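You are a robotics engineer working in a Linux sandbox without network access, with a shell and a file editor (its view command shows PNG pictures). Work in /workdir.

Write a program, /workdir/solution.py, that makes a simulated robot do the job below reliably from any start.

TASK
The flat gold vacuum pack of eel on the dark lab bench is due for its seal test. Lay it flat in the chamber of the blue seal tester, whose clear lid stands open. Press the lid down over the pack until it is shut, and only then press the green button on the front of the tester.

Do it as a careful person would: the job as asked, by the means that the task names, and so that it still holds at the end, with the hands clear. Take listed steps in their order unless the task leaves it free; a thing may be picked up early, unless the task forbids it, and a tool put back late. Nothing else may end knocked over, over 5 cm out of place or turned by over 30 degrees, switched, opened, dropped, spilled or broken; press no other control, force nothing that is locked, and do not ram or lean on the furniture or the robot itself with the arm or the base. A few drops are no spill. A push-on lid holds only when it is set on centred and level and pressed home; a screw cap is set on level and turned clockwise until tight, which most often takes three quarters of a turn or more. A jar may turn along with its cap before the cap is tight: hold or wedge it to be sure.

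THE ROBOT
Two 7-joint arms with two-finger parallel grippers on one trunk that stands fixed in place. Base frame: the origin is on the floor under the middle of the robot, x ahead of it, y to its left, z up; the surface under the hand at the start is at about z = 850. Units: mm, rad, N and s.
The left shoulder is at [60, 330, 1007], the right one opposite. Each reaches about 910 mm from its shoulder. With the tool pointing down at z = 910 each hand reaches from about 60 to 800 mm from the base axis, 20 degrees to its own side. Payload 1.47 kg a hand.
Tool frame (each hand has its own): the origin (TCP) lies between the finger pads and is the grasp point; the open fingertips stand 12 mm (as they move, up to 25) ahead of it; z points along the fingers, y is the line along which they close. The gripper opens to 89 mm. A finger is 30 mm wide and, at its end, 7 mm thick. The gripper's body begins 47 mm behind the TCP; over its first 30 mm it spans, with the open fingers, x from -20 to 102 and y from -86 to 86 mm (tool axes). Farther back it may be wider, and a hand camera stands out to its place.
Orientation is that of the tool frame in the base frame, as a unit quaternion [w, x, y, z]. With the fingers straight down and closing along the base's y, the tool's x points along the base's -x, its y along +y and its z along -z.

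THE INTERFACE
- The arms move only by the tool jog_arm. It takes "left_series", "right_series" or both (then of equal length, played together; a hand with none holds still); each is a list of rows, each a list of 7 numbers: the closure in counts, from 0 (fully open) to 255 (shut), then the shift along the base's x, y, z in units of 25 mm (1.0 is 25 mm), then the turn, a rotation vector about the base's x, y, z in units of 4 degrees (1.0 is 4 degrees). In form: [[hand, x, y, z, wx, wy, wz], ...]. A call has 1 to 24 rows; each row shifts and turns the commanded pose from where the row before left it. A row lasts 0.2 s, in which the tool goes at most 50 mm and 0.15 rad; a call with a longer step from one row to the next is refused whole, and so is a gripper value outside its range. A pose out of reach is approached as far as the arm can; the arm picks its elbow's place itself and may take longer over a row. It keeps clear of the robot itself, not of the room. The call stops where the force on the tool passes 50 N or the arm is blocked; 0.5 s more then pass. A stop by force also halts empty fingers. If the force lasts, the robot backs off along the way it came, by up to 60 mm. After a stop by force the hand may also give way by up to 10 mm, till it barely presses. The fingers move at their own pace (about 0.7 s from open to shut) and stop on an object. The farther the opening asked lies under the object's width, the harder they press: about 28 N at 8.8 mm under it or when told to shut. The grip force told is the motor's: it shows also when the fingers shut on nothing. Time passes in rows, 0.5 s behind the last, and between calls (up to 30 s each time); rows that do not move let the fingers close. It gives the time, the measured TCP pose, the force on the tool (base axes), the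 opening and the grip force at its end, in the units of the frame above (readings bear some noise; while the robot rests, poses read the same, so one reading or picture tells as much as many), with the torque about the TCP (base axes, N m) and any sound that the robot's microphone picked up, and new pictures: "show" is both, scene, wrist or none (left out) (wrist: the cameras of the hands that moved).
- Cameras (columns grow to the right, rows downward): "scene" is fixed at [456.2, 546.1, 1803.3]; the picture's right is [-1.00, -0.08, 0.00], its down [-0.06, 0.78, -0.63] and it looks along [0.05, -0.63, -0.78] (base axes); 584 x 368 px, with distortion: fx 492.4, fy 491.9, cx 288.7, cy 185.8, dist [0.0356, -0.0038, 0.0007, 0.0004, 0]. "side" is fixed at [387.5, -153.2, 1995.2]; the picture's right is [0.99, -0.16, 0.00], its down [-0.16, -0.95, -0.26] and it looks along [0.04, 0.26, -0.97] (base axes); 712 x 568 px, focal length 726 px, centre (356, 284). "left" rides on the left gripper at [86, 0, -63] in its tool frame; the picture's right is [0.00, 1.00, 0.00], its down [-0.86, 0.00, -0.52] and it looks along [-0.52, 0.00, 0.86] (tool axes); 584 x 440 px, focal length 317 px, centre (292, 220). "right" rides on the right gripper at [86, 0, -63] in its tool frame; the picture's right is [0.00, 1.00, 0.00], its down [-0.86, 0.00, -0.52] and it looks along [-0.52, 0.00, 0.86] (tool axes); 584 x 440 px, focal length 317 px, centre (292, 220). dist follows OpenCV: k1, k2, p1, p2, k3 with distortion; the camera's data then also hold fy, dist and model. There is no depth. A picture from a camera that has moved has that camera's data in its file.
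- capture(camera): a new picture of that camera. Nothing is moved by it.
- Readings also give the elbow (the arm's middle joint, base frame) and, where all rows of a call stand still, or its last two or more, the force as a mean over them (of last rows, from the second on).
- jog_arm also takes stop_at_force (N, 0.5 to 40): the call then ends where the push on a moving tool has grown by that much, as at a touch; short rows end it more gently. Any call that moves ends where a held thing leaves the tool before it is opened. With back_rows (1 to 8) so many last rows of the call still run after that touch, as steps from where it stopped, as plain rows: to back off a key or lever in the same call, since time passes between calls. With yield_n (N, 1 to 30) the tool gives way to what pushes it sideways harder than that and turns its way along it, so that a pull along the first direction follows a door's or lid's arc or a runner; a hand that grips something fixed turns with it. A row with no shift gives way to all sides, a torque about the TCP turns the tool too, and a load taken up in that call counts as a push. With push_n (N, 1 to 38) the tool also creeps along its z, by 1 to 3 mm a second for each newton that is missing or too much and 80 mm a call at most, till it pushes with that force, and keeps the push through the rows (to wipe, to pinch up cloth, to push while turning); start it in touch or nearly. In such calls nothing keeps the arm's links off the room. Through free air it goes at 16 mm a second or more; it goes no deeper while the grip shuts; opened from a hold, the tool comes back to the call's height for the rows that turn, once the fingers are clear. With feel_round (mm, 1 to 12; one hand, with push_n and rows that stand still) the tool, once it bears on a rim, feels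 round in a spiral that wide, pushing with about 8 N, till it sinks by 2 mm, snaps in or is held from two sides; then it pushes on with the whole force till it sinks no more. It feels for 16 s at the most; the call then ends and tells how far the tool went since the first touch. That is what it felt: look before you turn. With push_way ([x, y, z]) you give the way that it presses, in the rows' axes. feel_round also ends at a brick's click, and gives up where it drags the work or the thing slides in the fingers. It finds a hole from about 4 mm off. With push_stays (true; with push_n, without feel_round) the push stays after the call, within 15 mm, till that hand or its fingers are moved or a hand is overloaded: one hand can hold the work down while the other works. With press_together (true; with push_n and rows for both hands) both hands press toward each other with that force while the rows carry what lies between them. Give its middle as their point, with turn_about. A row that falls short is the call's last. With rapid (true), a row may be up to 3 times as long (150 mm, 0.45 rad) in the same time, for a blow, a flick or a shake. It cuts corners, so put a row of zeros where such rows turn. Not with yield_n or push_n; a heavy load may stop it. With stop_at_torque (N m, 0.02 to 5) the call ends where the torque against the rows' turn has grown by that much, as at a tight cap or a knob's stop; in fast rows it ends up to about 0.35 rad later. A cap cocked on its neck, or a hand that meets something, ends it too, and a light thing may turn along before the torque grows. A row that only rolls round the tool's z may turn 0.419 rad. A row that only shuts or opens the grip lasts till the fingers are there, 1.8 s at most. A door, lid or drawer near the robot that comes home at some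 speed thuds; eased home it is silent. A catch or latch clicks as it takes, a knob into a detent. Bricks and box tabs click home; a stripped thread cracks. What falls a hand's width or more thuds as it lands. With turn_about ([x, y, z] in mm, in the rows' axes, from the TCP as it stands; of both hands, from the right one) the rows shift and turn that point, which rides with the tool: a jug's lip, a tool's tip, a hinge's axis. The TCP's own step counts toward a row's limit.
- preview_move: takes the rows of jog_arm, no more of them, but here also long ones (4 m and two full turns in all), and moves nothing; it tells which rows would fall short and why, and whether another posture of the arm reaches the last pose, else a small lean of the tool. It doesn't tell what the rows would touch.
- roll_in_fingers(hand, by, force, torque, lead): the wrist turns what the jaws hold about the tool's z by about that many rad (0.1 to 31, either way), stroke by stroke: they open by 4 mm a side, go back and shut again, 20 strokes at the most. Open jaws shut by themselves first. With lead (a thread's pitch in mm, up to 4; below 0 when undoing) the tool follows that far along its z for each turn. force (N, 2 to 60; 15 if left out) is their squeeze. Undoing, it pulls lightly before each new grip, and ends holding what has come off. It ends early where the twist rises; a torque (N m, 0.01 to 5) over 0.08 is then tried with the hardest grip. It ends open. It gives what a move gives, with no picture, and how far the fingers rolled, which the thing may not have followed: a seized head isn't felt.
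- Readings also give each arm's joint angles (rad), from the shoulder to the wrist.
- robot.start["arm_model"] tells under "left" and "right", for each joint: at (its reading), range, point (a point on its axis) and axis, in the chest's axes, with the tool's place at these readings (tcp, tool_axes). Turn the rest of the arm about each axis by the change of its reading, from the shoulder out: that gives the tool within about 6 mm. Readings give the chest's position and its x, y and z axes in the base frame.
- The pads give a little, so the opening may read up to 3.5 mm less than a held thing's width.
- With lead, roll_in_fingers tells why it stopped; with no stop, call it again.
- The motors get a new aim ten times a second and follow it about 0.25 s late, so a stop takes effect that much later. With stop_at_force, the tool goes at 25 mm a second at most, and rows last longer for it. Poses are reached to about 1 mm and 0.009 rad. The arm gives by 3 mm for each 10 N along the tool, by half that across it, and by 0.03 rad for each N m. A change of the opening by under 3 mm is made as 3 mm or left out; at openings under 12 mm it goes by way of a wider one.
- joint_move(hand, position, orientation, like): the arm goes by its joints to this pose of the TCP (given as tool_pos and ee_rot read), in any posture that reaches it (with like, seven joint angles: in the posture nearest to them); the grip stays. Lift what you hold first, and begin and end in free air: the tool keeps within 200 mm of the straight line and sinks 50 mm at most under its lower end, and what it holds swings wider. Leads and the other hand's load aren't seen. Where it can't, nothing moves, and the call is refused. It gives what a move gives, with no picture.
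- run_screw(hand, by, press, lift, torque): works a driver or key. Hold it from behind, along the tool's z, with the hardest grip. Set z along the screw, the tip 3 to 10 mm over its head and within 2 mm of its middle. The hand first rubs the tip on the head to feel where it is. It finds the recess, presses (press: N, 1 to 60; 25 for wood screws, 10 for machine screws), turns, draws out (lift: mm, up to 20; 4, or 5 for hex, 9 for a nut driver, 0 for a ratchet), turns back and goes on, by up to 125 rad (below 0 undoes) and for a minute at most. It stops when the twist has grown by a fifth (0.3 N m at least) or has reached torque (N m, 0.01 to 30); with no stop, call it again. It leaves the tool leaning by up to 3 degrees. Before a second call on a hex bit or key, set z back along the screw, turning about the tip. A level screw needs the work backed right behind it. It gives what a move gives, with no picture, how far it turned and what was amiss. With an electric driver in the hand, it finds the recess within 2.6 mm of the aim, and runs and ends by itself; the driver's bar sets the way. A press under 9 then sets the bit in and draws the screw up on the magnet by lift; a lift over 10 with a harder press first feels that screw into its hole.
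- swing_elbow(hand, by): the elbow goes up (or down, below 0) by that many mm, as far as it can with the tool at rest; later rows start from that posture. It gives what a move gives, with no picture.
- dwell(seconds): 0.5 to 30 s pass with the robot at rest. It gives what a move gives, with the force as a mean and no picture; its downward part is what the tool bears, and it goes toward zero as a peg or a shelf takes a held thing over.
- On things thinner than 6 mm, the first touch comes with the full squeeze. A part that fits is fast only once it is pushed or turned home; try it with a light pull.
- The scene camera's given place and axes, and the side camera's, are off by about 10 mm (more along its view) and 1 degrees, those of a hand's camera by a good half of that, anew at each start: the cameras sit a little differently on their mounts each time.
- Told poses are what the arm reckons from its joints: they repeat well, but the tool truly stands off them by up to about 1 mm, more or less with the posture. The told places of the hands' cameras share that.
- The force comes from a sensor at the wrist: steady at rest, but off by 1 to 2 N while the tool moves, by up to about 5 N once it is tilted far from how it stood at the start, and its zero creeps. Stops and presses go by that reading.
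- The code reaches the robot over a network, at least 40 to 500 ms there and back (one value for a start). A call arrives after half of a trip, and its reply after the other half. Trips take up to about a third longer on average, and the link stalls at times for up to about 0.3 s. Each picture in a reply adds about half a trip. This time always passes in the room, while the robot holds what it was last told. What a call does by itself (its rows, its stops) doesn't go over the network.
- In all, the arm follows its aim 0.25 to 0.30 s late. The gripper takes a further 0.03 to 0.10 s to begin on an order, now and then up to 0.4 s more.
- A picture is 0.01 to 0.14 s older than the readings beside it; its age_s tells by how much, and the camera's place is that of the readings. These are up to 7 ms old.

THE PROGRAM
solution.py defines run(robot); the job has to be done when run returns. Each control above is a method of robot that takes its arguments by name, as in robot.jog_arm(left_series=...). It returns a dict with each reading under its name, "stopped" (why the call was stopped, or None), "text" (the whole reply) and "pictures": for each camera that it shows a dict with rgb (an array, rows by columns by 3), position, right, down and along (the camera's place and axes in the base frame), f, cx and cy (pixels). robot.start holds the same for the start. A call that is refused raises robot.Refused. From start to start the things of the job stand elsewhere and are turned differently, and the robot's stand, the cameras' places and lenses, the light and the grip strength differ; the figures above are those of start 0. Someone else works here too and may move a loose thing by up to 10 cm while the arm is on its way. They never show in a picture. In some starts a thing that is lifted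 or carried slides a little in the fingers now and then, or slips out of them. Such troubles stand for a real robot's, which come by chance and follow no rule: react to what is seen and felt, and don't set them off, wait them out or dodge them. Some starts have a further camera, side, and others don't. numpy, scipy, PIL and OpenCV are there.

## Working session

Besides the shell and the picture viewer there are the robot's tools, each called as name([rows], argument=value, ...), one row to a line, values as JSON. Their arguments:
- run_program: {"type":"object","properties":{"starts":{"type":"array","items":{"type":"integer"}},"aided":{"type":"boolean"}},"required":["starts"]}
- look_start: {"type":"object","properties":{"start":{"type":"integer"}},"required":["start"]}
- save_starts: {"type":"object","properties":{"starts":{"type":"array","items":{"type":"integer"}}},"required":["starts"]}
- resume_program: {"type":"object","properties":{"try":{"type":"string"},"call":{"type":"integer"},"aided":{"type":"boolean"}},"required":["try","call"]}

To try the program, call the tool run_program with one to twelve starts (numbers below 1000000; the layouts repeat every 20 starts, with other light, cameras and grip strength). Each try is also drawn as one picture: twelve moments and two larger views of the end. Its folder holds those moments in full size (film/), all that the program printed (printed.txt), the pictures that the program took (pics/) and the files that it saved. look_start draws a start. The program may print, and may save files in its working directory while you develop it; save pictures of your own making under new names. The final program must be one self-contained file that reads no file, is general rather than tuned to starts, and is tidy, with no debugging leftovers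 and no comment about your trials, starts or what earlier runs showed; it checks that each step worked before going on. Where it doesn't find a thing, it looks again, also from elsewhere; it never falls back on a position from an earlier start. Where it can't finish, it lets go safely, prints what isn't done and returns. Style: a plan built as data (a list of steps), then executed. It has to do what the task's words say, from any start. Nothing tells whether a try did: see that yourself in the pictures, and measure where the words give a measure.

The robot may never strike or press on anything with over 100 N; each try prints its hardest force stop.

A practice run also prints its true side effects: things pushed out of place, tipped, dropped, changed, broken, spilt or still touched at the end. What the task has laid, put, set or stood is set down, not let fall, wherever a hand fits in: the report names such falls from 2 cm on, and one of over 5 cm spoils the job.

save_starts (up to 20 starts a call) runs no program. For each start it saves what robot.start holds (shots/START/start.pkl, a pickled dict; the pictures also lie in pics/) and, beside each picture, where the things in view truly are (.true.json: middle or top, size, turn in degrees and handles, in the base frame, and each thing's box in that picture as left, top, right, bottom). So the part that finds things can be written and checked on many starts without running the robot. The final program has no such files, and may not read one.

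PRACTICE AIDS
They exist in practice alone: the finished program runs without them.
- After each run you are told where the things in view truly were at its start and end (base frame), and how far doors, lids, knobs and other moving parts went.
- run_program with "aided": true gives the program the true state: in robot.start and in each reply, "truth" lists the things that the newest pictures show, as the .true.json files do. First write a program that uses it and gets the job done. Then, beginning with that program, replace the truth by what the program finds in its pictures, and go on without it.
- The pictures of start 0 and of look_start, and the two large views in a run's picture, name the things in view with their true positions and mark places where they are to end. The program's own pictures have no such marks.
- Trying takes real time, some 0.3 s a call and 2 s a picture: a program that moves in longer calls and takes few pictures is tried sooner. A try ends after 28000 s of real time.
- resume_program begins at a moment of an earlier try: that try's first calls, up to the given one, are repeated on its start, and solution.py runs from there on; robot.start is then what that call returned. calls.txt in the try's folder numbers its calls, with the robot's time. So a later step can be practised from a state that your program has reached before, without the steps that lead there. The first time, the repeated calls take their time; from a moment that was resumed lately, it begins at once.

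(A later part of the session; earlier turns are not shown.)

View /workdir/v/t.png

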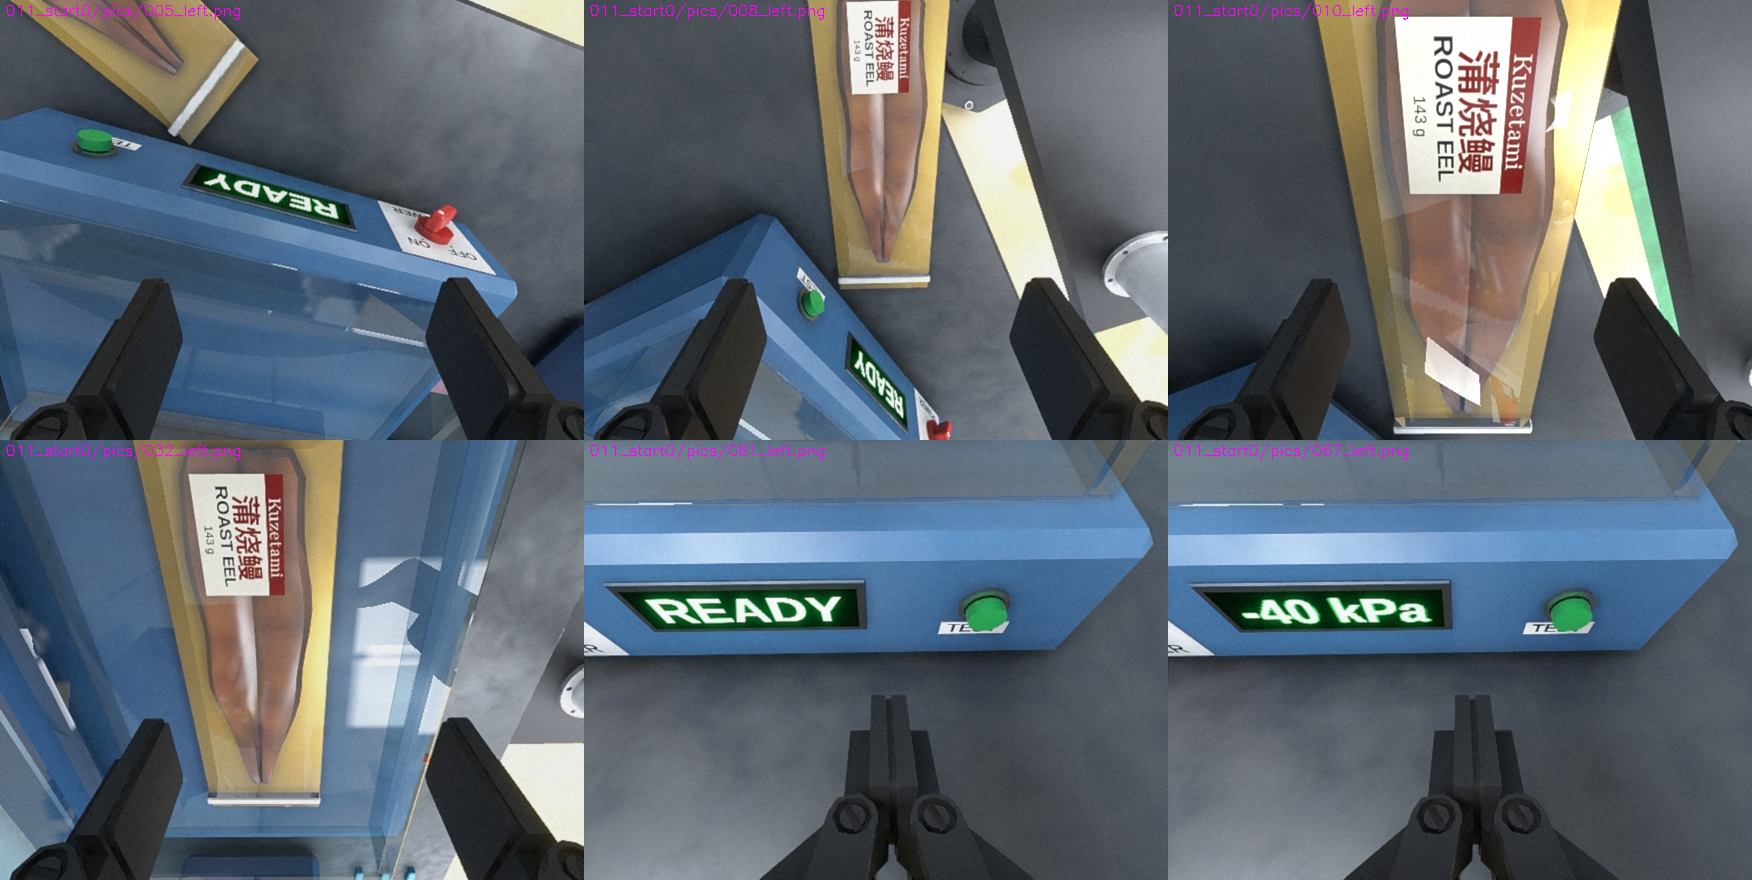

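run_program(starts=[1,2,3,4,5,6,7], aided=true)

```text
start 1: the program ran to its end; ended at 123 s after 68 calls; force stops 0; side effects: none; picture: runs/012_start1/film.png
truly, at the start (base frame, mm): vacuum-packed eel middle [304.0, -166.0, 858.0], turned -85.0 degrees; seal tester chamber top [590.0, 50.0, 972.0], turned -90.0 degrees; seal tester lid middle [719.0, 50.0, 1165.0], turned to 96.0 degrees (shut 0.0, open 96.0); seal tester test button middle [432.0, -90.0, 925.0], slid to -0.0 (shut 0.0, open 4.0); seal tester power switch middle [429.0, 200.0, 915.0], turned to 90.0 degrees (shut 0.0, open 90.0); swab reader read button middle [512.0, 540.0, 920.0], slid to -0.0 (shut 0.0, open 4.0)
truly, at the end (base frame, mm): vacuum-packed eel middle [588.0, 47.0, 980.0], turned -90.0 degrees; seal tester chamber top [590.0, 50.0, 972.0], turned -90.0 degrees; seal tester lid middle [590.0, 50.0, 1031.0], turned to -0.0 degrees (shut 0.0, open 96.0); seal tester test button middle [432.0, -90.0, 925.0], slid to -0.0 (shut 0.0, open 4.0); seal tester power switch middle [429.0, 200.0, 915.0], turned to 90.0 degrees (shut 0.0, open 90.0)
truly, parts that move: seal tester lid turns from 0 (shut) to 96 (open) degrees: 96 at the start, -0 to 96 on the way, -0 at the end; seal tester test button slides from 0 (shut) to 4 (open) mm: -0 at the start, -0 to 3.6 on the way, -0 at the end; seal tester power switch turns from 0 (shut) to 90 (open) degrees: 90 at the start, 90 to 90 on the way, 90 at the end; swab reader read button slides from 0 (shut) to 4 (open) mm: -0 at the start, -0 to -0 on the way, -0 at the end; north lab bench sixth unit top drawer slides from 0 (shut) to 432 (open) mm: 0 at the start, 0 to 0 on the way, 0 at the end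; north lab bench fifth unit top drawer slides from 0 (shut) to 432 (open) mm: 0 at the start, 0 to 0 on the way, 0 at the end
8 q [ 1.4 -0.2 -0.6  1.7 -0.4  1.3 -0.8] e [  87  354 1303]  
  #49 l n5 t86 [ 448.1   63.5 1122.8] F [-3.1 -3.8  0. ] g 11.5 26.9 q [ 1.4 -0.1 -0.7  1.7 -0.2  1.4 -0.8] e [  92  337 1303]  
  #50 l n5 t87 [ 437.    63.6 1053. ] F [-1.3 -4.2 -0.3] g 11.5 27.3 q [ 1.3 -0.1 -0.7  1.9 -0.   1.3 -0.9] e [  96  325 1302]  
  #51 l n17 f10 t91 [ 436.9   63.6 1034.4] F [ 0.2 -2.9 -0.1] g 11.5 27.0 q [ 1.3 -0.1 -0.7  1.9 -0.   1.3 -0.9] e [  96  324 1302]  TOUCH
  #52 l n2 t93 [ 436.3   65.2 1033. ] F [ 0.2 -0.1 -0.1] g 27.4 0.0 q [ 1.3 -0.1 -0.7  1.9 -0.   1.3 -0.9] e [  97  321 1302]  
  #53 l n5 t94 [ 436.2   64.2 1093. ] F [ 0.2 -0.1 -0.5] g 27.4 0.1 q [ 1.3 -0.1 -0.7  1.7 -0.   1.5 -0.9] e [  97  318 1302]  
done: lower the lid
  #54 l n5 t96 [ 483.    64.7 1097.7] F [ 0.1  0.  -0.3] g 0.0 21.0 q [ 1.2  0.1 -0.7  1.6  0.1  1.5 -1.1] e [ 117  274 1294]  
  #55 l n24 f15 t101 [ 483.    64.3 1064.2] F [0.5 0.  0.4] g 0.0 21.2 q [ 1.2  0.1 -0.7  1.7  0.1  1.4 -1.1] e [ 115  277 1295]  TOUCH
  #56 l n1 t102 [ 483.2   63.1 1079. ] F [ 0.2 -0.1 -0.1] g 0.0 21.3 q [ 1.2  0.1 -0.7  1.6  0.1  1.4 -1.1] e [ 116  276 1294]  
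  #57 l n12 f3 t105 [ 483.5   63.4 1064.3] F [ 0.  -0.1  0.1] g 0.0 21.6 q [ 1.2  0.1 -0.7  1.7  0.1  1.4 -1.1] e [ 116  276 1294]  TOUCH
  #58 l n1 t106 [ 483.2   62.6 1099.5] F [ 0.  -0.1 -0.4] g 0.0 20.6 q [ 1.2  0.1 -0.7  1.6  0.1  1.5 -1.1] e [ 118  273 1293]  
done: press the lid shut
  #59 l n12 t109 [ 360.9  -28.2 1111.1] F [ 0.5  0.  -0.4] g 0.0 21.0 q [ 1.4 -0.  -0.5  1.7 -0.   1.5  0.9] e [  92  298 1301]  
  #60 l n8 t111 [336.5 -28.1 969.4] F [-0.2  0.2  0. ] g 0.0 21.0 q [ 1.4 -0.2 -0.1  2.5 -1.3  1.   2.2] e [  63  330 1305]  
  #62 l n5 t113 [380.8 -90.  924.3] F [-0.1  0.3  0.1] g 0.0 20.7 q [ 1.3  0.1 -0.1  2.2 -1.4  1.   2.3] e [  89  239 1289]  
  #63 l n23 f8 t117 [403. -90. 924.] F [-2.3  0.4  0.1] g 0.0 22.2 q [ 1.3  0.2 -0.1  2.2 -1.4  0.9  2.2] e [  95  235 1287] click TOUCH
  #64 l n2 t118 [376.6 -88.3 926. ] F [-0.2  0.   0. ] g 0.0 21.3 q [ 1.3  0.1 -0.1  2.3 -1.4  1.   2.3] e [  88  243 1290]  
  #65 l n5 t120 [336.8 -27.1 970.2] F [-0.1  0.   0. ] g 0.0 21.0 q [ 1.3 -0.2 -0.   2.5 -1.3  1.   2.2] e [  61  331 1305]  
done: press the green button
  #67 l n3 t121 [ 336.9  -26.6 1067.6] F [-0.1  0.3  0.1] g 88.9 0.0 q [ 1.3 -0.3 -0.   2.4 -1.2  1.1  1.9] e [  48  375 1301]  
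  #68 l n8 t123 [ 332.2  153.4 1202.4] F [ 0.3  0.2 -0.1] g 88.9 0.2 q [ 1.4 -0.5 -0.5  1.7 -0.3  1.8  0.9] e [  74  441 1283]  
done: clear the hands

start 2: the program ran to its end; ended at 45 s after 26 calls; force stops 0; side effects: none; picture: runs/012_start2/film.png
truly, at the start (base frame, mm): vacuum-packed eel middle [420.0, 222.0, 858.0], turned -87.0 degrees; seal tester chamber top [640.0, 100.0, 972.0], turned -90.0 degrees; seal tester lid middle [769.0, 100.0, 1165.0], turned to 96.0 degrees (shut 0.0, open 96.0); seal tester test button middle [482.0, -40.0, 925.0], slid to -0.0 (shut 0.0, open 4.0); seal tester power switch middle [479.0, 250.0, 915.0], turned to 90.0 degrees (shut 0.0, open 90.0)
truly, at the end (base frame, mm): vacuum-packed eel middle [420.0, 222.0, 858.0], turned -87.0 degrees; seal tester chamber top [640.0, 100.0, 972.0], turned -90.0 degrees; seal tester lid middle [769.0, 100.0, 1165.0], turned to 96.0 degrees (shut 0.0, open 96.0); seal tester test button middle [482.0, -40.0, 925.0], slid to -0.0 (shut 0.0, open 4.0); seal tester power switch middle [479.0, 250.0, 915.0], turned to 90.0 degrees (shut 0.0, open 90.0); swab reader read button middle [562.0, 590.0, 920.0], slid to -0.0 (shut 0.0, open 4.0); north lab bench fifth unit top drawer middle [529.0, 400.0, 703.0], slid to 0.0 (shut 0.0, open 432.0); wiping cloth middle [747.0, 399.0, 852.0], its own corners [[695.0, 289.0, 851.0], [700.0, 288.0, 852.0], [699.0, 506.0, 853.0], [696.0, 508.0, 851.0]], 55% lying open
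truly, parts that move: seal tester lid turns from 0 (shut) to 96 (open) degrees: 96 at the start, 96 to 96 on the way, 96 at the end; seal tester test button slides from 0 (shut) to 4 (open) mm: -0 at the start, -0 to -0 on the way, -0 at the end; seal tester power switch turns from 0 (shut) to 90 (open) degrees: 90 at the start, 90 to 90 on the way, 90 at the end; swab reader read button slides from 0 (shut) to 4 (open) mm: -0 at the start, -0 to -0 on the way, -0 at the end; north lab bench fifth unit top drawer slides from 0 (shut) to 432 (open) mm: 0 at the start, 0 to 0 on the way, 0 at the end
 1256.8] F [ 0.3  0.2 -0.1] g 88.8 0.1 q [-0.7 -0.8  0.2  1.8  0.1  2.2  1. ] e [ -70 -201 1242]  
  #14 r n1 t31 [ 201.2 -350.8 1256.8] F [ 0.1  0.2 -0.1] g 88.8 0.0 q [-0.7 -0.8  0.2  1.8  0.1  2.2  1. ] e [ -70 -201 1242]  
  > see_pack [405.7 207.4] 272 z850 score 0.67 flat 0.78 err [-14.3 -14.6  -0.8] true [420.0, 222.0, 858.0] tilt 0 cpu0.3
done: find the pack
  > slide_for ('left', -30.0, -1.3207963267948966, array([-23. ,  19.3,   0.3])) cpu0.6
  #16 l n1 t33 [ 405.8  239.1 1067.2] F [ 0.   0.  -0.1] g 88.8 0.1 q [ 0.1 -0.4  0.1  2.2  0.   1.4 -2.6] e [ -10  332 1296]  
  > fit_mount (array([  1.2, -14.2,  -2.9]), array([-0. ,  0.1, -0.2]), 0.76) cpu0.2
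  > see_pack [422.7 224.9] 273 z850 score 0.75 flat 0.97 err [ 2.7  2.9 -0.3] true [420.0, 222.0, 858.0] tilt 0 cpu0.3
could not get over the pack: there is no way to get a hold on the pack where it lies
  #18 l n2 t36 [ 405.8  239.1 1067.1] F [ 0.1 -0.1 -0.2] g 88.8 0.0 q [ 0.1 -0.4  0.1  2.2  0.   1.4 -2.6] e [ -10  332 1296]  
  #19 r n2 t37 [ 201.2 -350.8 1256.8] F [ 0.3  0.  -0.1] g 88.8 0.0 q [-0.7 -0.8  0.2  1.8  0.1  2.2  1. ] e [ -70 -201 1242]  
  #20 r n1 t38 [ 201.2 -350.8 1256.8] F [0.2 0.1 0. ] g 88.8 0.1 q [-0.7 -0.8  0.2  1.8  0.1  2.2  1. ] e [ -70 -201 1242]  
  > see_pack [405.8 207.4] 272 z850 score 0.69 flat 0.79 err [-14.2 -14.6  -0.8] true [420.0, 222.0, 858.0] tilt 0 cpu0.3
done: find the pack
  > slide_for ('left', -30.0, -1.3207963267948966, array([-23. ,  19.3,   0.3])) cpu0.6
  #22 l n1 t40 [ 405.8  239.1 1067.1] F [ 0.2 -0.1 -0.2] g 88.8 0.0 q [ 0.1 -0.4  0.1  2.2  0.   1.4 -2.6] e [ -10  332 1296]  
  > fit_mount (array([  1.2, -14.3,  -2.8]), array([-0. ,  0.1, -0.2]), 0.76) cpu0.4
  > see_pack [422.7 224.9] 273 z850 score 0.75 flat 0.97 err [ 2.7  2.9 -0.3] true [420.0, 222.0, 858.0] tilt 0 cpu0.3
could not get over the pack: there is no way to get a hold on the pack where it lies
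  #24 l n2 t43 [ 405.8  239.1 1067.1] F [ 0.3 -0.1 -0.1] g 88.8 0.1 q [ 0.1 -0.4  0.1  2.2  0.   1.4 -2.6] e [ -10  332 1296]  
  #25 r n2 t44 [ 201.2 -350.8 1256.8] F [0.3 0.1 0. ] g 88.8 0.0 q [-0.7 -0.8  0.2  1.8  0.1  2.2  1. ] e [ -70 -201 1242]  
  #26 r n1 t44 [ 201.2 -350.8 1256.8] F [0.2 0.2 0. ] g 88.8 0.1 q [-0.7 -0.8  0.2  1.8  0.1  2.2  1. ] e [ -70 -201 1242]  
NOT DONE: find the pack; get over the pack; pick the pack up; lay the pack in the chamber; check that the pack lies flat; take the lid's handle; lower the lid; press the lid shut; press the green button; clear the hands

start 3: the program ran to its end; ended at 129 s after 69 calls; force stops 0; side effects: none; picture: runs/012_start3/film.png
truly, at the start (base frame, mm): vacuum-packed eel middle [455.0, -274.0, 858.0], turned -39.0 degrees; seal tester chamber top [640.0, 50.0, 972.0], turned -90.0 degrees; seal tester lid middle [769.0, 50.0, 1165.0], turned to 96.0 degrees (shut 0.0, open 96.0); seal tester test button middle [482.0, -90.0, 925.0], slid to -0.0 (shut 0.0, open 4.0); seal tester power switch middle [479.0, 200.0, 915.0], turned to 90.0 degrees (shut 0.0, open 90.0); swab reader read button middle [562.0, 540.0, 920.0], slid to -0.0 (shut 0.0, open 4.0)
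truly, at the end (base frame, mm): vacuum-packed eel middle [455.0, -274.0, 858.0], turned -39.0 degrees; seal tester chamber top [640.0, 50.0, 972.0], turned -90.0 degrees; seal tester lid middle [769.0, 50.0, 1165.0], turned to 96.0 degrees (shut 0.0, open 96.0); seal tester test button middle [482.0, -90.0, 925.0], slid to -0.0 (shut 0.0, open 4.0); north lab bench sixth unit top drawer middle [529.0, -250.0, 703.0], slid to 0.0 (shut 0.0, open 432.0)
truly, parts that move: seal tester lid turns from 0 (shut) to 96 (open) degrees: 96 at the start, 96 to 96 on the way, 96 at the end; seal tester test button slides from 0 (shut) to 4 (open) mm: -0 at the start, -0 to -0 on the way, -0 at the end; seal tester power switch turns from 0 (shut) to 90 (open) degrees: 90 at the start, 90 to 90 on the way, 90 at the end; swab reader read button slides from 0 (shut) to 4 (open) mm: -0 at the start, -0 to -0 on the way, -0 at the end; north lab bench sixth unit top drawer slides from 0 (shut) to 432 (open) mm: 0 at the start, 0 to 0 on the way, 0 at the end
 -274.0, 858.0] tilt 0 cpu0.3
  #56 l n16 t106 [ 398.4  198.8 1160.4] F [ 0.1  0.4 -0.2] g 88.9 0.0 q [ 1.4 -0.5 -0.7  1.8 -0.3  1.7 -2. ] e [  73  438 1284]  
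  > fit_mount (array([-0.2, -0.5,  7. ]), array([-0.4,  0.5,  0.2]), 0.89) cpu0.4
  > see_pack [262. 312.] 90 z850 score 0.10 flat 0.73 err [-193.   586.   128.8] true [455.0, -274.0, 858.0] tilt 0 cpu0.3
  #58 l n6 t110 [ 398.6   -0.2 1161.8] F [-0.1 -0.1 -0.1] g 88.9 0.0 q [ 1.4  0.1 -0.7  1.4  0.   1.7 -2. ] e [ 101  279 1297]  
  > fit_mount (array([-0.3, -0.7,  7.2]), array([-0.5,  0.5,  0.2]), 0.93) cpu0.3
  > see_pack [ 428.  -248.9] 140 z850 score 0.34 flat 0.89 err [-27.   25.1 179.4] true [455.0, -274.0, 858.0] tilt 0 cpu0.3
  #60 l n5 t113 [ 358.3 -170.5 1162.1] F [0.1 0.3 0.3] g 88.9 0.0 q [ 1.4  0.5 -0.6  0.9  0.3  1.8 -1.8] e [ 127  158 1240]  
  > fit_mount (array([ 0.2, -0.6,  6.5]), array([-0.5,  0.4,  0.1]), 0.83) cpu0.3
  > see_pack [ 457.5 -272.5] 320 z850 score 0.57 flat 0.96 err [ 2.5  1.5 -0.5] true [455.0, -274.0, 858.0] tilt 0 cpu0.3
done: find the pack
  #62 l n15 t119 [ 410.4 -237.5 1066.9] F [0.1 0.2 0.1] g 88.9 0.0 q [ 1.4  0.8 -0.8  0.8  0.6  1.6  0.1] e [ 145  109 1188]  
  > fit_mount (array([ 0.4, -0.6,  6.6]), array([-0.2,  0.6,  0.4]), 0.93) cpu0.4
  > see_pack [ 452.7 -271.5] 320 z850 score 0.52 flat 0.99 err [-2.3  2.5 -0.7] true [455.0, -274.0, 858.0] tilt 0 cpu0.3
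  #64 l n4 t122 [ 406.4 -235.9  914.8] F [0.1 0.  0.5] g 88.9 0.2 q [ 1.5  0.9 -0.9  1.1  0.6  1.4  0. ] e [ 121   82 1160]  
  > fit_mount (array([-0.4, -1.1,  6.5]), array([-0.3,  0.6,  0.3]), 0.88) cpu0.3
  > see_pack [ 452.7 -271.7] 321 z850 score 0.23 flat 0.98 err [-2.3  2.3 -0.3] true [455.0, -274.0, 858.0] tilt 0 cpu0.3
could not get over the pack: the pack is not where it was
  #66 l n2 t124 [ 405.7 -236.   914.8] F [-0.2  0.1  0. ] g 88.9 0.0 q [ 1.5  0.9 -0.9  1.1  0.6  1.4  0. ] e [ 120   82 1161]  
  #67 l n4 t127 [ 405.8 -236.  1065.2] F [-0.2  0.2  0.3] g 88.9 0.1 q [ 1.4  0.8 -0.8  0.8  0.6  1.6  0.1] e [ 138  110 1192]  
  #68 r n2 t128 [ 200.  -350.3 1256. ] F [0.  0.1 0.2] g 88.9 0.2 q [-0.7 -0.8  0.1  1.8  0.1  2.2  1.1] e [ -76 -209 1242]  
  #69 r n1 t129 [ 200.  -350.3 1256. ] F [0.  0.  0.1] g 88.9 0.1 q [-0.7 -0.8  0.1  1.8  0.1  2.2  1.1] e [ -76 -209 1242]  
NOT DONE: find the pack; get over the pack; pick the pack up; lay the pack in the chamber; check that the pack lies flat; take the lid's handle; lower the lid; press the lid shut; press the green button; clear the hands

start 4: the program ran to its end; ended at 95 s after 52 calls; force stops 0; side effects: none; picture: runs/012_start4/film.png
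truly, at the start (base frame, mm): vacuum-packed eel middle [465.0, -165.0, 858.0], turned 1.0 degrees; seal tester chamber top [640.0, 150.0, 972.0], turned -90.0 degrees; seal tester lid middle [769.0, 150.0, 1165.0], turned to 96.0 degrees (shut 0.0, open 96.0); seal tester test button middle [482.0, 10.0, 925.0], slid to -0.0 (shut 0.0, open 4.0); seal tester power switch middle [479.0, 300.0, 915.0], turned to 90.0 degrees (shut 0.0, open 90.0)
truly, at the end (base frame, mm): vacuum-packed eel middle [641.0, 148.0, 980.0], turned 89.0 degrees; seal tester chamber top [640.0, 150.0, 972.0], turned -90.0 degrees; seal tester lid middle [640.0, 150.0, 1031.0], turned to -0.0 degrees (shut 0.0, open 96.0); seal tester test button middle [482.0, 10.0, 925.0], slid to -0.0 (shut 0.0, open 4.0); seal tester power switch middle [479.0, 300.0, 915.0], turned to 90.0 degrees (shut 0.0, open 90.0)
truly, parts that move: seal tester lid turns from 0 (shut) to 96 (open) degrees: 96 at the start, -0 to 96 on the way, -0 at the end; seal tester test button slides from 0 (shut) to 4 (open) mm: -0 at the start, -0 to 3.6 on the way, -0 at the end; seal tester power switch turns from 0 (shut) to 90 (open) degrees: 90 at the start, 90 to 90 on the way, 90 at the end; north lab bench sixth unit top drawer slides from 0 (shut) to 432 (open) mm: 0 at the start, 0 to 0 on the way, 0 at the end; north lab bench fifth unit top drawer slides from 0 (shut) to 432 (open) mm: 0 at the start, 0 to 0 on the way, 0 at the end
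] g 11.5 25.2 q [ 0.6 -0.2 -0.1  1.8 -0.2  1.2 -1.1] e [  59  338 1305]  
  #33 l n5 t59 [ 497.   156.4 1115.7] F [-0.2 -6.8  0.2] g 11.5 26.7 q [ 0.5 -0.1 -0.1  1.8 -0.   1.4 -1.2] e [  78  327 1304]  
  #34 l n5 t61 [ 486.3  156.8 1047.2] F [ 0.7 -8.1  0.1] g 11.5 26.7 q [ 0.5 -0.1 -0.1  1.9  0.   1.3 -1.2] e [  93  320 1303]  
  #35 l n17 f10 t64 [ 486.4  156.9 1031.7] F [ 3.5 -1.6  1.8] g 11.5 26.2 q [ 0.5 -0.1 -0.1  1.9  0.   1.3 -1.2] e [  93  320 1303]  TOUCH
  #36 l n2 t66 [ 486.3  156.9 1031.6] F [-0.1  0.4  0.2] g 27.1 0.0 q [ 0.5 -0.1 -0.1  1.9  0.   1.3 -1.2] e [  93  319 1303]  
  #37 l n5 t68 [ 486.4  157.4 1091.1] F [ 0.   0.2 -0.1] g 27.1 0.1 q [ 0.5 -0.1 -0.1  1.8  0.   1.5 -1.2] e [  94  319 1303]  
done: lower the lid
  #38 l n5 t69 [ 534.6  160.5 1099.8] F [-0.2  0.2  0.2] g 0.0 21.7 q [ 0.5  0.1 -0.2  1.5  0.   1.5 -1.2] e [ 136  299 1293]  
  #39 l n24 f15 t74 [ 535.   160.  1065.7] F [-0.3  0.3  0.8] g 0.0 21.6 q [ 0.5  0.1 -0.2  1.7  0.   1.4 -1.2] e [ 131  301 1295]  TOUCH
  #40 l n1 t75 [ 535.1  159.5 1078.8] F [ 0.2 -0.2  0. ] g 0.0 21.7 q [ 0.5  0.1 -0.2  1.6  0.   1.4 -1.2] e [ 134  300 1294]  
  #41 l n12 f3 t78 [ 534.7  159.8 1065.9] F [0.  0.3 0.4] g 0.0 21.0 q [ 0.5  0.1 -0.1  1.7  0.   1.4 -1.2] e [ 133  301 1294]  TOUCH
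  #42 l n1 t78 [ 535.4  160.5 1098.5] F [ 0.2  0.3 -0.5] g 0.0 21.6 q [ 0.5  0.1 -0.1  1.5  0.   1.5 -1.2] e [ 136  299 1293]  
done: press the lid shut
  #43 l n12 t82 [ 411.5   71.8 1111.6] F [0.  0.2 0. ] g 0.0 22.0 q [ 0.6 -0.1  0.   1.8  0.   1.5  0.6] e [  69  321 1304]  
  #44 l n8 t84 [387.   72.6 968.8] F [ 0.  -0.8  0.5] g 0.0 21.2 q [ 0.  -0.7  0.8  2.8 -1.2  0.3  2. ] e [ -97  295 1257]  
  #46 l n5 t86 [430.3  12.6 923.6] F [ 0.3 -0.6  0.5] g 0.0 21.9 q [-0.5 -0.4  1.4  2.5 -1.5  0.4  2.3] e [   2  239 1284]  
  #47 l n23 f8 t89 [452.5  12.3 923. ] F [-2.2 -0.5  1.1] g 0.0 22.0 q [-0.7 -0.3  1.5  2.4 -1.6  0.5  2.3] e [  26  236 1287] click TOUCH
  #48 l n2 t90 [425.7  13.3 926.3] F [ 0.2 -0.5  0.2] g 0.0 21.6 q [-0.5 -0.4  1.3  2.5 -1.5  0.4  2.3] e [  -2  243 1285]  
  #49 l n5 t92 [386.3  71.2 970.8] F [ 0.  -0.7  0.7] g 0.0 21.2 q [ 0.  -0.7  0.8  2.8 -1.2  0.3  2. ] e [ -95  300 1259]  
done: press the green button
  #51 l n3 t93 [ 386.8   72.4 1067.7] F [ 0.3 -0.7  0.4] g 88.8 0.0 q [ 0.3 -0.7  0.5  2.7 -0.9  0.5  1.5] e [-101  362 1255]  
  #52 l n8 t95 [ 385.7  251.3 1203.4] F [-0.3 -0.1 -0.1] g 88.8 0.1 q [ 0.7 -0.4 -0.3  1.7 -0.1  1.8  0.4] e [  17  387 1296]  
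done: clear the hands

start 5: the program ran to its end; ended at 30 s after 26 calls; force stops 0; side effects: none; picture: runs/012_start5/film.png
truly, at the start (base frame, mm): vacuum-packed eel middle [432.0, -207.0, 858.0], turned -119.0 degrees; seal tester chamber top [690.0, 50.0, 972.0], turned -90.0 degrees; seal tester lid middle [819.0, 50.0, 1165.0], turned to 96.0 degrees (shut 0.0, open 96.0); seal tester test button middle [532.0, -90.0, 925.0], slid to -0.0 (shut 0.0, open 4.0); seal tester power switch middle [529.0, 200.0, 915.0], turned to 90.0 degrees (shut 0.0, open 90.0)
truly, at the end (base frame, mm): vacuum-packed eel middle [432.0, -207.0, 858.0], turned -119.0 degrees; seal tester chamber top [690.0, 50.0, 972.0], turned -90.0 degrees; seal tester lid middle [819.0, 50.0, 1165.0], turned to 96.0 degrees (shut 0.0, open 96.0); seal tester test button middle [532.0, -90.0, 925.0], slid to -0.0 (shut 0.0, open 4.0); seal tester power switch middle [529.0, 200.0, 915.0], turned to 90.0 degrees (shut 0.0, open 90.0); north lab bench sixth unit top drawer middle [579.0, -250.0, 703.0], slid to 0.0 (shut 0.0, open 432.0)
truly, parts that move: seal tester lid turns from 0 (shut) to 96 (open) degrees: 96 at the start, 96 to 96 on the way, 96 at the end; seal tester test button slides from 0 (shut) to 4 (open) mm: -0 at the start, -0 to -0 on the way, -0 at the end; seal tester power switch turns from 0 (shut) to 90 (open) degrees: 90 at the start, 90 to 90 on the way, 90 at the end; north lab bench sixth unit top drawer slides from 0 (shut) to 432 (open) mm: 0 at the start, 0 to 0 on the way, 0 at the end
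 [ 476.4  -62.6 1078.8] F [0.  0.2 0.1] g 88.7 0.1 q [ 3.1 -0.8 -1.6  1.2 -0.8  1.7 -1.2] e [ 276  294 1209]  
could not get over the pack: the left arm did not get through (out of reach)
  #12 l n2 t19 [ 476.4  -62.6 1078.8] F [-0.2  0.   0. ] g 88.7 0.0 q [ 3.1 -0.8 -1.6  1.2 -0.8  1.7 -1.2] e [ 276  294 1209]  
  #13 r n2 t20 [ 201.  -350.2 1256.6] F [ 0.6  0.  -0.4] g 88.7 0.1 q [-0.7 -0.8  0.1  1.8  0.1  2.2  1.1] e [ -77 -210 1243]  
  #14 r n1 t21 [ 201.  -350.2 1256.6] F [ 0.6  0.  -0.4] g 88.7 0.1 q [-0.7 -0.8  0.1  1.8  0.1  2.2  1.1] e [ -77 -210 1243]  
  > see_pack [ 474.9 -161.5] 243 z850 score 0.21 flat 0.29 err [42.9 45.5  1.8] true [432.0, -207.0, 858.0] tilt 0 cpu0.3
  > see_pack [ 438.  -207.4] 241 z850 score 0.75 flat 0.60 err [ 6.  -0.4 -0.3] true [432.0, -207.0, 858.0] tilt 0 cpu0.3
done: find the pack
  #17 l n3 t23 [ 477.3  -63.8 1079.1] F [-0.3  0.2 -0.1] g 88.7 0.1 q [ 3.1 -0.8 -1.6  1.2 -0.8  1.7 -1.2] e [ 276  295 1209]  
could not get over the pack: the left arm did not get through (out of reach)
  #18 l n2 t24 [ 477.4  -63.7 1078.9] F [0.  0.1 0. ] g 88.7 0.1 q [ 3.1 -0.8 -1.6  1.2 -0.8  1.7 -1.2] e [ 276  295 1209]  
  #19 r n2 t25 [ 200.9 -350.2 1256.6] F [ 0.4 -0.2 -0.3] g 88.7 0.0 q [-0.7 -0.8  0.1  1.8  0.1  2.2  1.1] e [ -77 -210 1243]  
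  #20 r n1 t26 [ 200.9 -350.2 1256.6] F [ 0.3  0.  -0.3] g 88.7 0.0 q [-0.7 -0.8  0.1  1.8  0.1  2.2  1.1] e [ -77 -210 1243]  
  > see_pack [ 486.3 -139.1] 63 z850 score 0.20 flat 0.29 err [  54.3   67.9 -178.2] true [432.0, -207.0, 858.0] tilt 0 cpu0.3
  > see_pack [ 438.1 -207.4] 241 z850 score 0.74 flat 0.63 err [ 6.1 -0.4 -0.3] true [432.0, -207.0, 858.0] tilt 0 cpu0.3
done: find the pack
  #23 l n3 t27 [ 478.1  -64.5 1078.7] F [-0.3  0.1  0. ] g 88.7 0.0 q [ 3.1 -0.8 -1.6  1.2 -0.8  1.7 -1.2] e [ 276  294 1208]  
could not get over the pack: the left arm did not get through (out of reach)
  #24 l n2 t28 [ 477.9  -64.6 1078.8] F [-0.2  0.1 -0.1] g 88.7 0.0 q [ 3.1 -0.8 -1.6  1.2 -0.8  1.7 -1.2] e [ 276  294 1208]  
  #25 r n2 t29 [ 201.  -350.2 1256.6] F [ 0.3 -0.1 -0.3] g 88.7 0.0 q [-0.7 -0.8  0.1  1.8  0.1  2.2  1.1] e [ -77 -210 1243]  
  #26 r n1 t30 [ 201.  -350.2 1256.6] F [ 0.4 -0.2 -0.3] g 88.7 0.1 q [-0.7 -0.8  0.1  1.8  0.1  2.2  1.1] e [ -77 -210 1243]  
NOT DONE: find the pack; get over the pack; pick the pack up; lay the pack in the chamber; check that the pack lies flat; take the lid's handle; lower the lid; press the lid shut; press the green button; clear the hands

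start 6: the program ran to its end; ended at 126 s after 72 calls; force stops 0; side effects: seal tester lid is still touched; picture: runs/012_start6/film.png
truly, at the start (base frame, mm): vacuum-packed eel middle [327.0, -70.0, 858.0], turned 68.0 degrees; seal tester chamber top [590.0, 150.0, 972.0], turned -90.0 degrees; seal tester lid middle [719.0, 150.0, 1165.0], turned to 96.0 degrees (shut 0.0, open 96.0); seal tester test button middle [432.0, 10.0, 925.0], slid to -0.0 (shut 0.0, open 4.0); seal tester power switch middle [429.0, 300.0, 915.0], turned to 90.0 degrees (shut 0.0, open 90.0)
truly, at the end (base frame, mm): vacuum-packed eel middle [590.0, 150.0, 980.0], turned 90.0 degrees; seal tester chamber top [590.0, 150.0, 972.0], turned -90.0 degrees; seal tester lid middle [591.0, 150.0, 1051.0], turned to 9.1 degrees (shut 0.0, open 96.0); seal tester test button middle [432.0, 10.0, 925.0], slid to -0.0 (shut 0.0, open 4.0); seal tester power switch middle [429.0, 300.0, 915.0], turned to 90.0 degrees (shut 0.0, open 90.0); wiping cloth middle [697.0, 449.0, 852.0], its own corners [[645.0, 339.0, 851.0], [650.0, 338.0, 852.0], [649.0, 556.0, 853.0], [646.0, 558.0, 851.0]], 55% lying open
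truly, parts that move: seal tester lid turns from 0 (shut) to 96 (open) degrees: 96 at the start, 2.9 to 96 on the way, 9.1 at the end; seal tester test button slides from 0 (shut) to 4 (open) mm: -0 at the start, -0 to -0 on the way, -0 at the end; seal tester power switch turns from 0 (shut) to 90 (open) degrees: 90 at the start, 90 to 90 on the way, 90 at the end; north lab bench sixth unit top drawer slides from 0 (shut) to 432 (open) mm: 0 at the start, 0 to 0 on the way, 0 at the end; north lab bench fifth unit top drawer slides from 0 (shut) to 432 (open) mm: 0 at the start, 0 to 0 on the way, 0 at the end
.8 24.2 q [ 1.  -0.6 -0.4  2.6 -1.7  0.6  0.2] e [   1  451 1273]  
  #56 l n5 f35 t102 [ 475.3  158.  1046.4] F [-30.4   0.1   4.2] g 40.0 23.3 q [ 1.  -0.6 -0.4  2.7 -1.7  0.6  0.2] e [   4  447 1275]  
  #57 l n1 t102 [ 478.7  158.1 1078.7] F [-19.3  -2.9   0.2] g 33.6 23.3 q [ 1.  -0.6 -0.4  2.6 -1.5  0.7  0. ] e [  -1  455 1270]  
  #58 l n1 t103 [ 483.1  158.6 1097.6] F [-6.4 -6.  -2.2] g 28.1 25.9 q [ 1.  -0.7 -0.4  2.6 -1.5  0.7 -0. ] e [   1  460 1268]  
could not press the lid shut: the lid does not stay shut
  #59 l n2 t106 [ 483.5  158.7 1097.3] F [ 3.3 -2.6 -4.9] g 88.8 0.0 q [ 1.  -0.7 -0.4  2.6 -1.5  0.7  0. ] e [  -1  459 1268]  
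  #60 r n2 t107 [ 200.3 -350.2 1257. ] F [ 0.1 -0.1  0.1] g 88.8 0.0 q [-0.1 -0.8  0.   1.8  0.   2.2  1.4] e [-114 -305 1248]  
  #61 r n1 t108 [ 200.3 -350.2 1257. ] F [ 0.2 -0.1  0.2] g 88.8 0.0 q [-0.1 -0.8  0.   1.8  0.   2.2  1.4] e [-114 -305 1248]  
  #62 l n1 t109 [ 479.   157.2 1100.4] F [-7.  -2.2 -1.8] g 22.8 27.1 q [ 1.  -0.7 -0.4  2.6 -1.5  0.7  0. ] e [  -4  461 1266]  
  #63 l n24 f15 t111 [ 478.6  157.3 1100. ] F [-3.  -0.4 -2.8] g 22.3 26.8 q [ 1.  -0.7 -0.4  2.6 -1.5  0.7  0. ] e [  -6  460 1267]  TOUCH
  #64 l n1 t112 [ 476.5  157.3 1087.2] F [-25.4  -2.5   5.3] g 22.8 26.9 q [ 0.9 -0.7 -0.4  2.6 -1.7  0.7  0.2] e [  -7  456 1268]  
  #65 l n1 t112 [ 479.8  157.3 1101.7] F [-17.1  -5.   -0.2] g 22.3 26.2 q [ 1.  -0.7 -0.4  2.6 -1.5  0.7  0. ] e [  -7  458 1267]  
  #66 l n24 f35 t118 [ 474.8  157.3 1058.2] F [-32.3  -0.2   5. ] g 31.9 24.7 q [ 1.  -0.6 -0.4  2.7 -1.8  0.6  0.3] e [   0  450 1273]  
  #67 l n5 f35 t120 [ 475.2  157.3 1047.8] F [-31.2   0.1   3.9] g 35.5 24.0 q [ 1.  -0.6 -0.4  2.7 -1.8  0.6  0.3] e [   3  446 1275]  
  #68 l n1 t120 [ 479.4  157.4 1080.5] F [-17.6  -4.6  -0.2] g 29.2 24.8 q [ 0.9 -0.6 -0.4  2.6 -1.6  0.6  0.1] e [  -4  453 1270]  
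  #69 l n1 t121 [ 483.8  157.7 1099.3] F [-6.5 -6.4 -2.5] g 25.6 25.9 q [ 0.9 -0.7 -0.4  2.6 -1.6  0.6  0. ] e [  -5  455 1269]  
could not press the lid shut: the lid does not stay shut
  #70 l n2 t124 [ 483.6  157.8 1098.9] F [ 1.7 -2.5 -4.2] g 88.8 0.0 q [ 0.9 -0.7 -0.4  2.6 -1.6  0.6  0.1] e [  -7  454 1269]  
  #71 r n2 t125 [ 200.3 -350.3 1257.1] F [-0.1 -0.2  0.4] g 88.8 0.0 q [-0.1 -0.8  0.   1.8  0.   2.2  1.4] e [-114 -305 1248]  
  #72 r n1 t126 [ 200.3 -350.3 1257.1] F [-0.1 -0.1  0.4] g 88.8 0.1 q [-0.1 -0.8  0.   1.8  0.   2.2  1.4] e [-114 -305 1248]  
NOT DONE: press the lid shut; press the green button; clear the hands

start 7: the program ran to its end; ended at 106 s after 52 calls; force stops 0; side effects: none; picture: runs/012_start7/film.png
truly, at the start (base frame, mm): vacuum-packed eel middle [426.0, -165.0, 858.0], turned 119.0 degrees; seal tester chamber top [640.0, 150.0, 972.0], turned -90.0 degrees; seal tester lid middle [769.0, 150.0, 1165.0], turned to 96.0 degrees (shut 0.0, open 96.0); seal tester test button middle [482.0, 10.0, 925.0], slid to -0.0 (shut 0.0, open 4.0); seal tester power switch middle [479.0, 300.0, 915.0], turned to 90.0 degrees (shut 0.0, open 90.0)
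truly, at the end (base frame, mm): vacuum-packed eel middle [637.0, 151.0, 980.0], turned 90.0 degrees; seal tester chamber top [640.0, 150.0, 972.0], turned -90.0 degrees; seal tester lid middle [640.0, 150.0, 1031.0], turned to -0.0 degrees (shut 0.0, open 96.0); seal tester test button middle [482.0, 10.0, 925.0], slid to -0.0 (shut 0.0, open 4.0); seal tester power switch middle [479.0, 300.0, 915.0], turned to 90.0 degrees (shut 0.0, open 90.0)
truly, parts that move: seal tester lid turns from 0 (shut) to 96 (open) degrees: 96 at the start, -0 to 96 on the way, -0 at the end; seal tester test button slides from 0 (shut) to 4 (open) mm: -0 at the start, -0 to 3.4 on the way, -0 at the end; seal tester power switch turns from 0 (shut) to 90 (open) degrees: 90 at the start, 90 to 90 on the way, 90 at the end; north lab bench sixth unit top drawer slides from 0 (shut) to 432 (open) mm: 0 at the start, 0 to 0 on the way, 0 at the end; north lab bench fifth unit top drawer slides from 0 (shut) to 432 (open) mm: 0 at the start, 0 to 0 on the way, 0 at the end
1.7 1185. ] F [-0.7 -3.3  0.4] g 11.6 26.3 q [ 2.3  0.5 -2.2  1.8  0.4  1.3 -1.5] e [  29  223 1283]  
  #33 l n5 t64 [ 498.2  162.2 1120.6] F [ 0.1 -4.4  0.4] g 11.6 26.3 q [ 2.2  0.3 -2.   1.8  0.3  1.4 -1.4] e [  53  243 1292]  
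  #34 l n5 t66 [ 486.6  162.2 1051.7] F [-1.3 -5.4  0.4] g 11.6 25.8 q [ 2.2  0.3 -1.9  1.9  0.3  1.4 -1.4] e [  69  256 1295]  
  #35 l n17 f10 t70 [ 486.9  162.3 1031.9] F [-1.  -3.4  0. ] g 11.6 25.9 q [ 2.2  0.3 -1.9  1.9  0.3  1.3 -1.4] e [  69  254 1295]  TOUCH
  #36 l n2 t72 [ 486.5  163.8 1030.3] F [0.  0.2 0. ] g 27.2 0.0 q [ 2.2  0.3 -1.9  1.9  0.3  1.3 -1.4] e [  69  254 1295]  
  #37 l n5 t74 [ 487.3  164.2 1090.8] F [-0.1  0.3 -0.2] g 27.2 0.1 q [ 2.1  0.2 -1.9  1.8  0.2  1.5 -1.4] e [  74  258 1295]  
done: lower the lid
  #38 l n5 t76 [ 534.1  165.  1097.9] F [0.4 0.6 0.4] g 0.0 21.8 q [ 2.3 -0.3 -1.8  1.5 -0.3  1.5 -1. ] e [ 164  364 1284]  
  #39 l n24 f15 t81 [ 533.3  164.4 1064.4] F [0.  0.6 0.5] g 0.0 21.7 q [ 2.3 -0.3 -1.8  1.7 -0.3  1.4 -1. ] e [ 160  368 1285]  TOUCH
  #40 l n1 t82 [ 533.2  163.8 1079.6] F [0.1 0.4 0. ] g 0.0 21.5 q [ 2.3 -0.3 -1.8  1.6 -0.3  1.5 -1. ] e [ 161  368 1284]  
  #41 l n12 f3 t85 [ 533.8  163.6 1064.3] F [0.3 0.4 0.5] g 0.0 21.0 q [ 2.3 -0.3 -1.8  1.7 -0.3  1.4 -1. ] e [ 162  370 1284]  TOUCH
  #42 l n1 t86 [ 533.2  164.4 1099.8] F [0.  0.3 0.2] g 0.0 21.1 q [ 2.3 -0.3 -1.8  1.5 -0.3  1.5 -1. ] e [ 166  368 1283]  
done: press the lid shut
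  #43 l n12 t89 [ 410.8   73.  1111.1] F [0.  0.4 0.3] g 0.0 21.5 q [ 2.2  0.6 -2.   1.7  0.5  1.6  0.2] e [  13  194 1268]  
  #44 l n8 t91 [386.   72.2 969.3] F [1.1 2.  0.6] g 0.0 21.5 q [ 2.8  1.3 -1.6  2.8  1.2  0.3  0.2] e [-196  196 1078]  
  #46 l n5 t94 [429.9   9.6 924.5] F [1.  1.6 0.6] g 0.0 21.2 q [ 2.5  1.  -1.4  2.6  0.7  0.   0.7] e [-118  140 1150]  
  #47 l n23 f8 t98 [453.   10.  924.1] F [-2.1  2.2  0.4] g 0.0 22.1 q [ 2.4  1.  -1.4  2.6  0.7 -0.   0.7] e [ -93  126 1160] click TOUCH
  #48 l n2 t100 [425.2  10.9 925.2] F [0.7 1.4 0.4] g 0.0 21.4 q [ 2.5  1.  -1.5  2.6  0.6  0.   0.8] e [-120  146 1156]  
  #49 l n5 t101 [386.6  73.8 969.9] F [0.8 1.2 0.1] g 0.0 22.1 q [ 2.9  1.1 -1.8  2.9  0.6  0.1  0.7] e [-171  223 1161]  
done: press the green button
  #51 l n3 t103 [ 386.5   73.3 1067.1] F [1.  1.8 0.4] g 88.8 0.1 q [ 3.   1.2 -2.1  2.7  0.5  0.4  0.5] e [-186  242 1150]  
  #52 l n8 t106 [ 383.6  251.6 1202.4] F [0.4 0.3 0.1] g 88.8 0.1 q [ 2.5  0.5 -2.6  1.7  0.3  1.8 -0.1] e [  -4  249 1286]  
done: clear the hands
```

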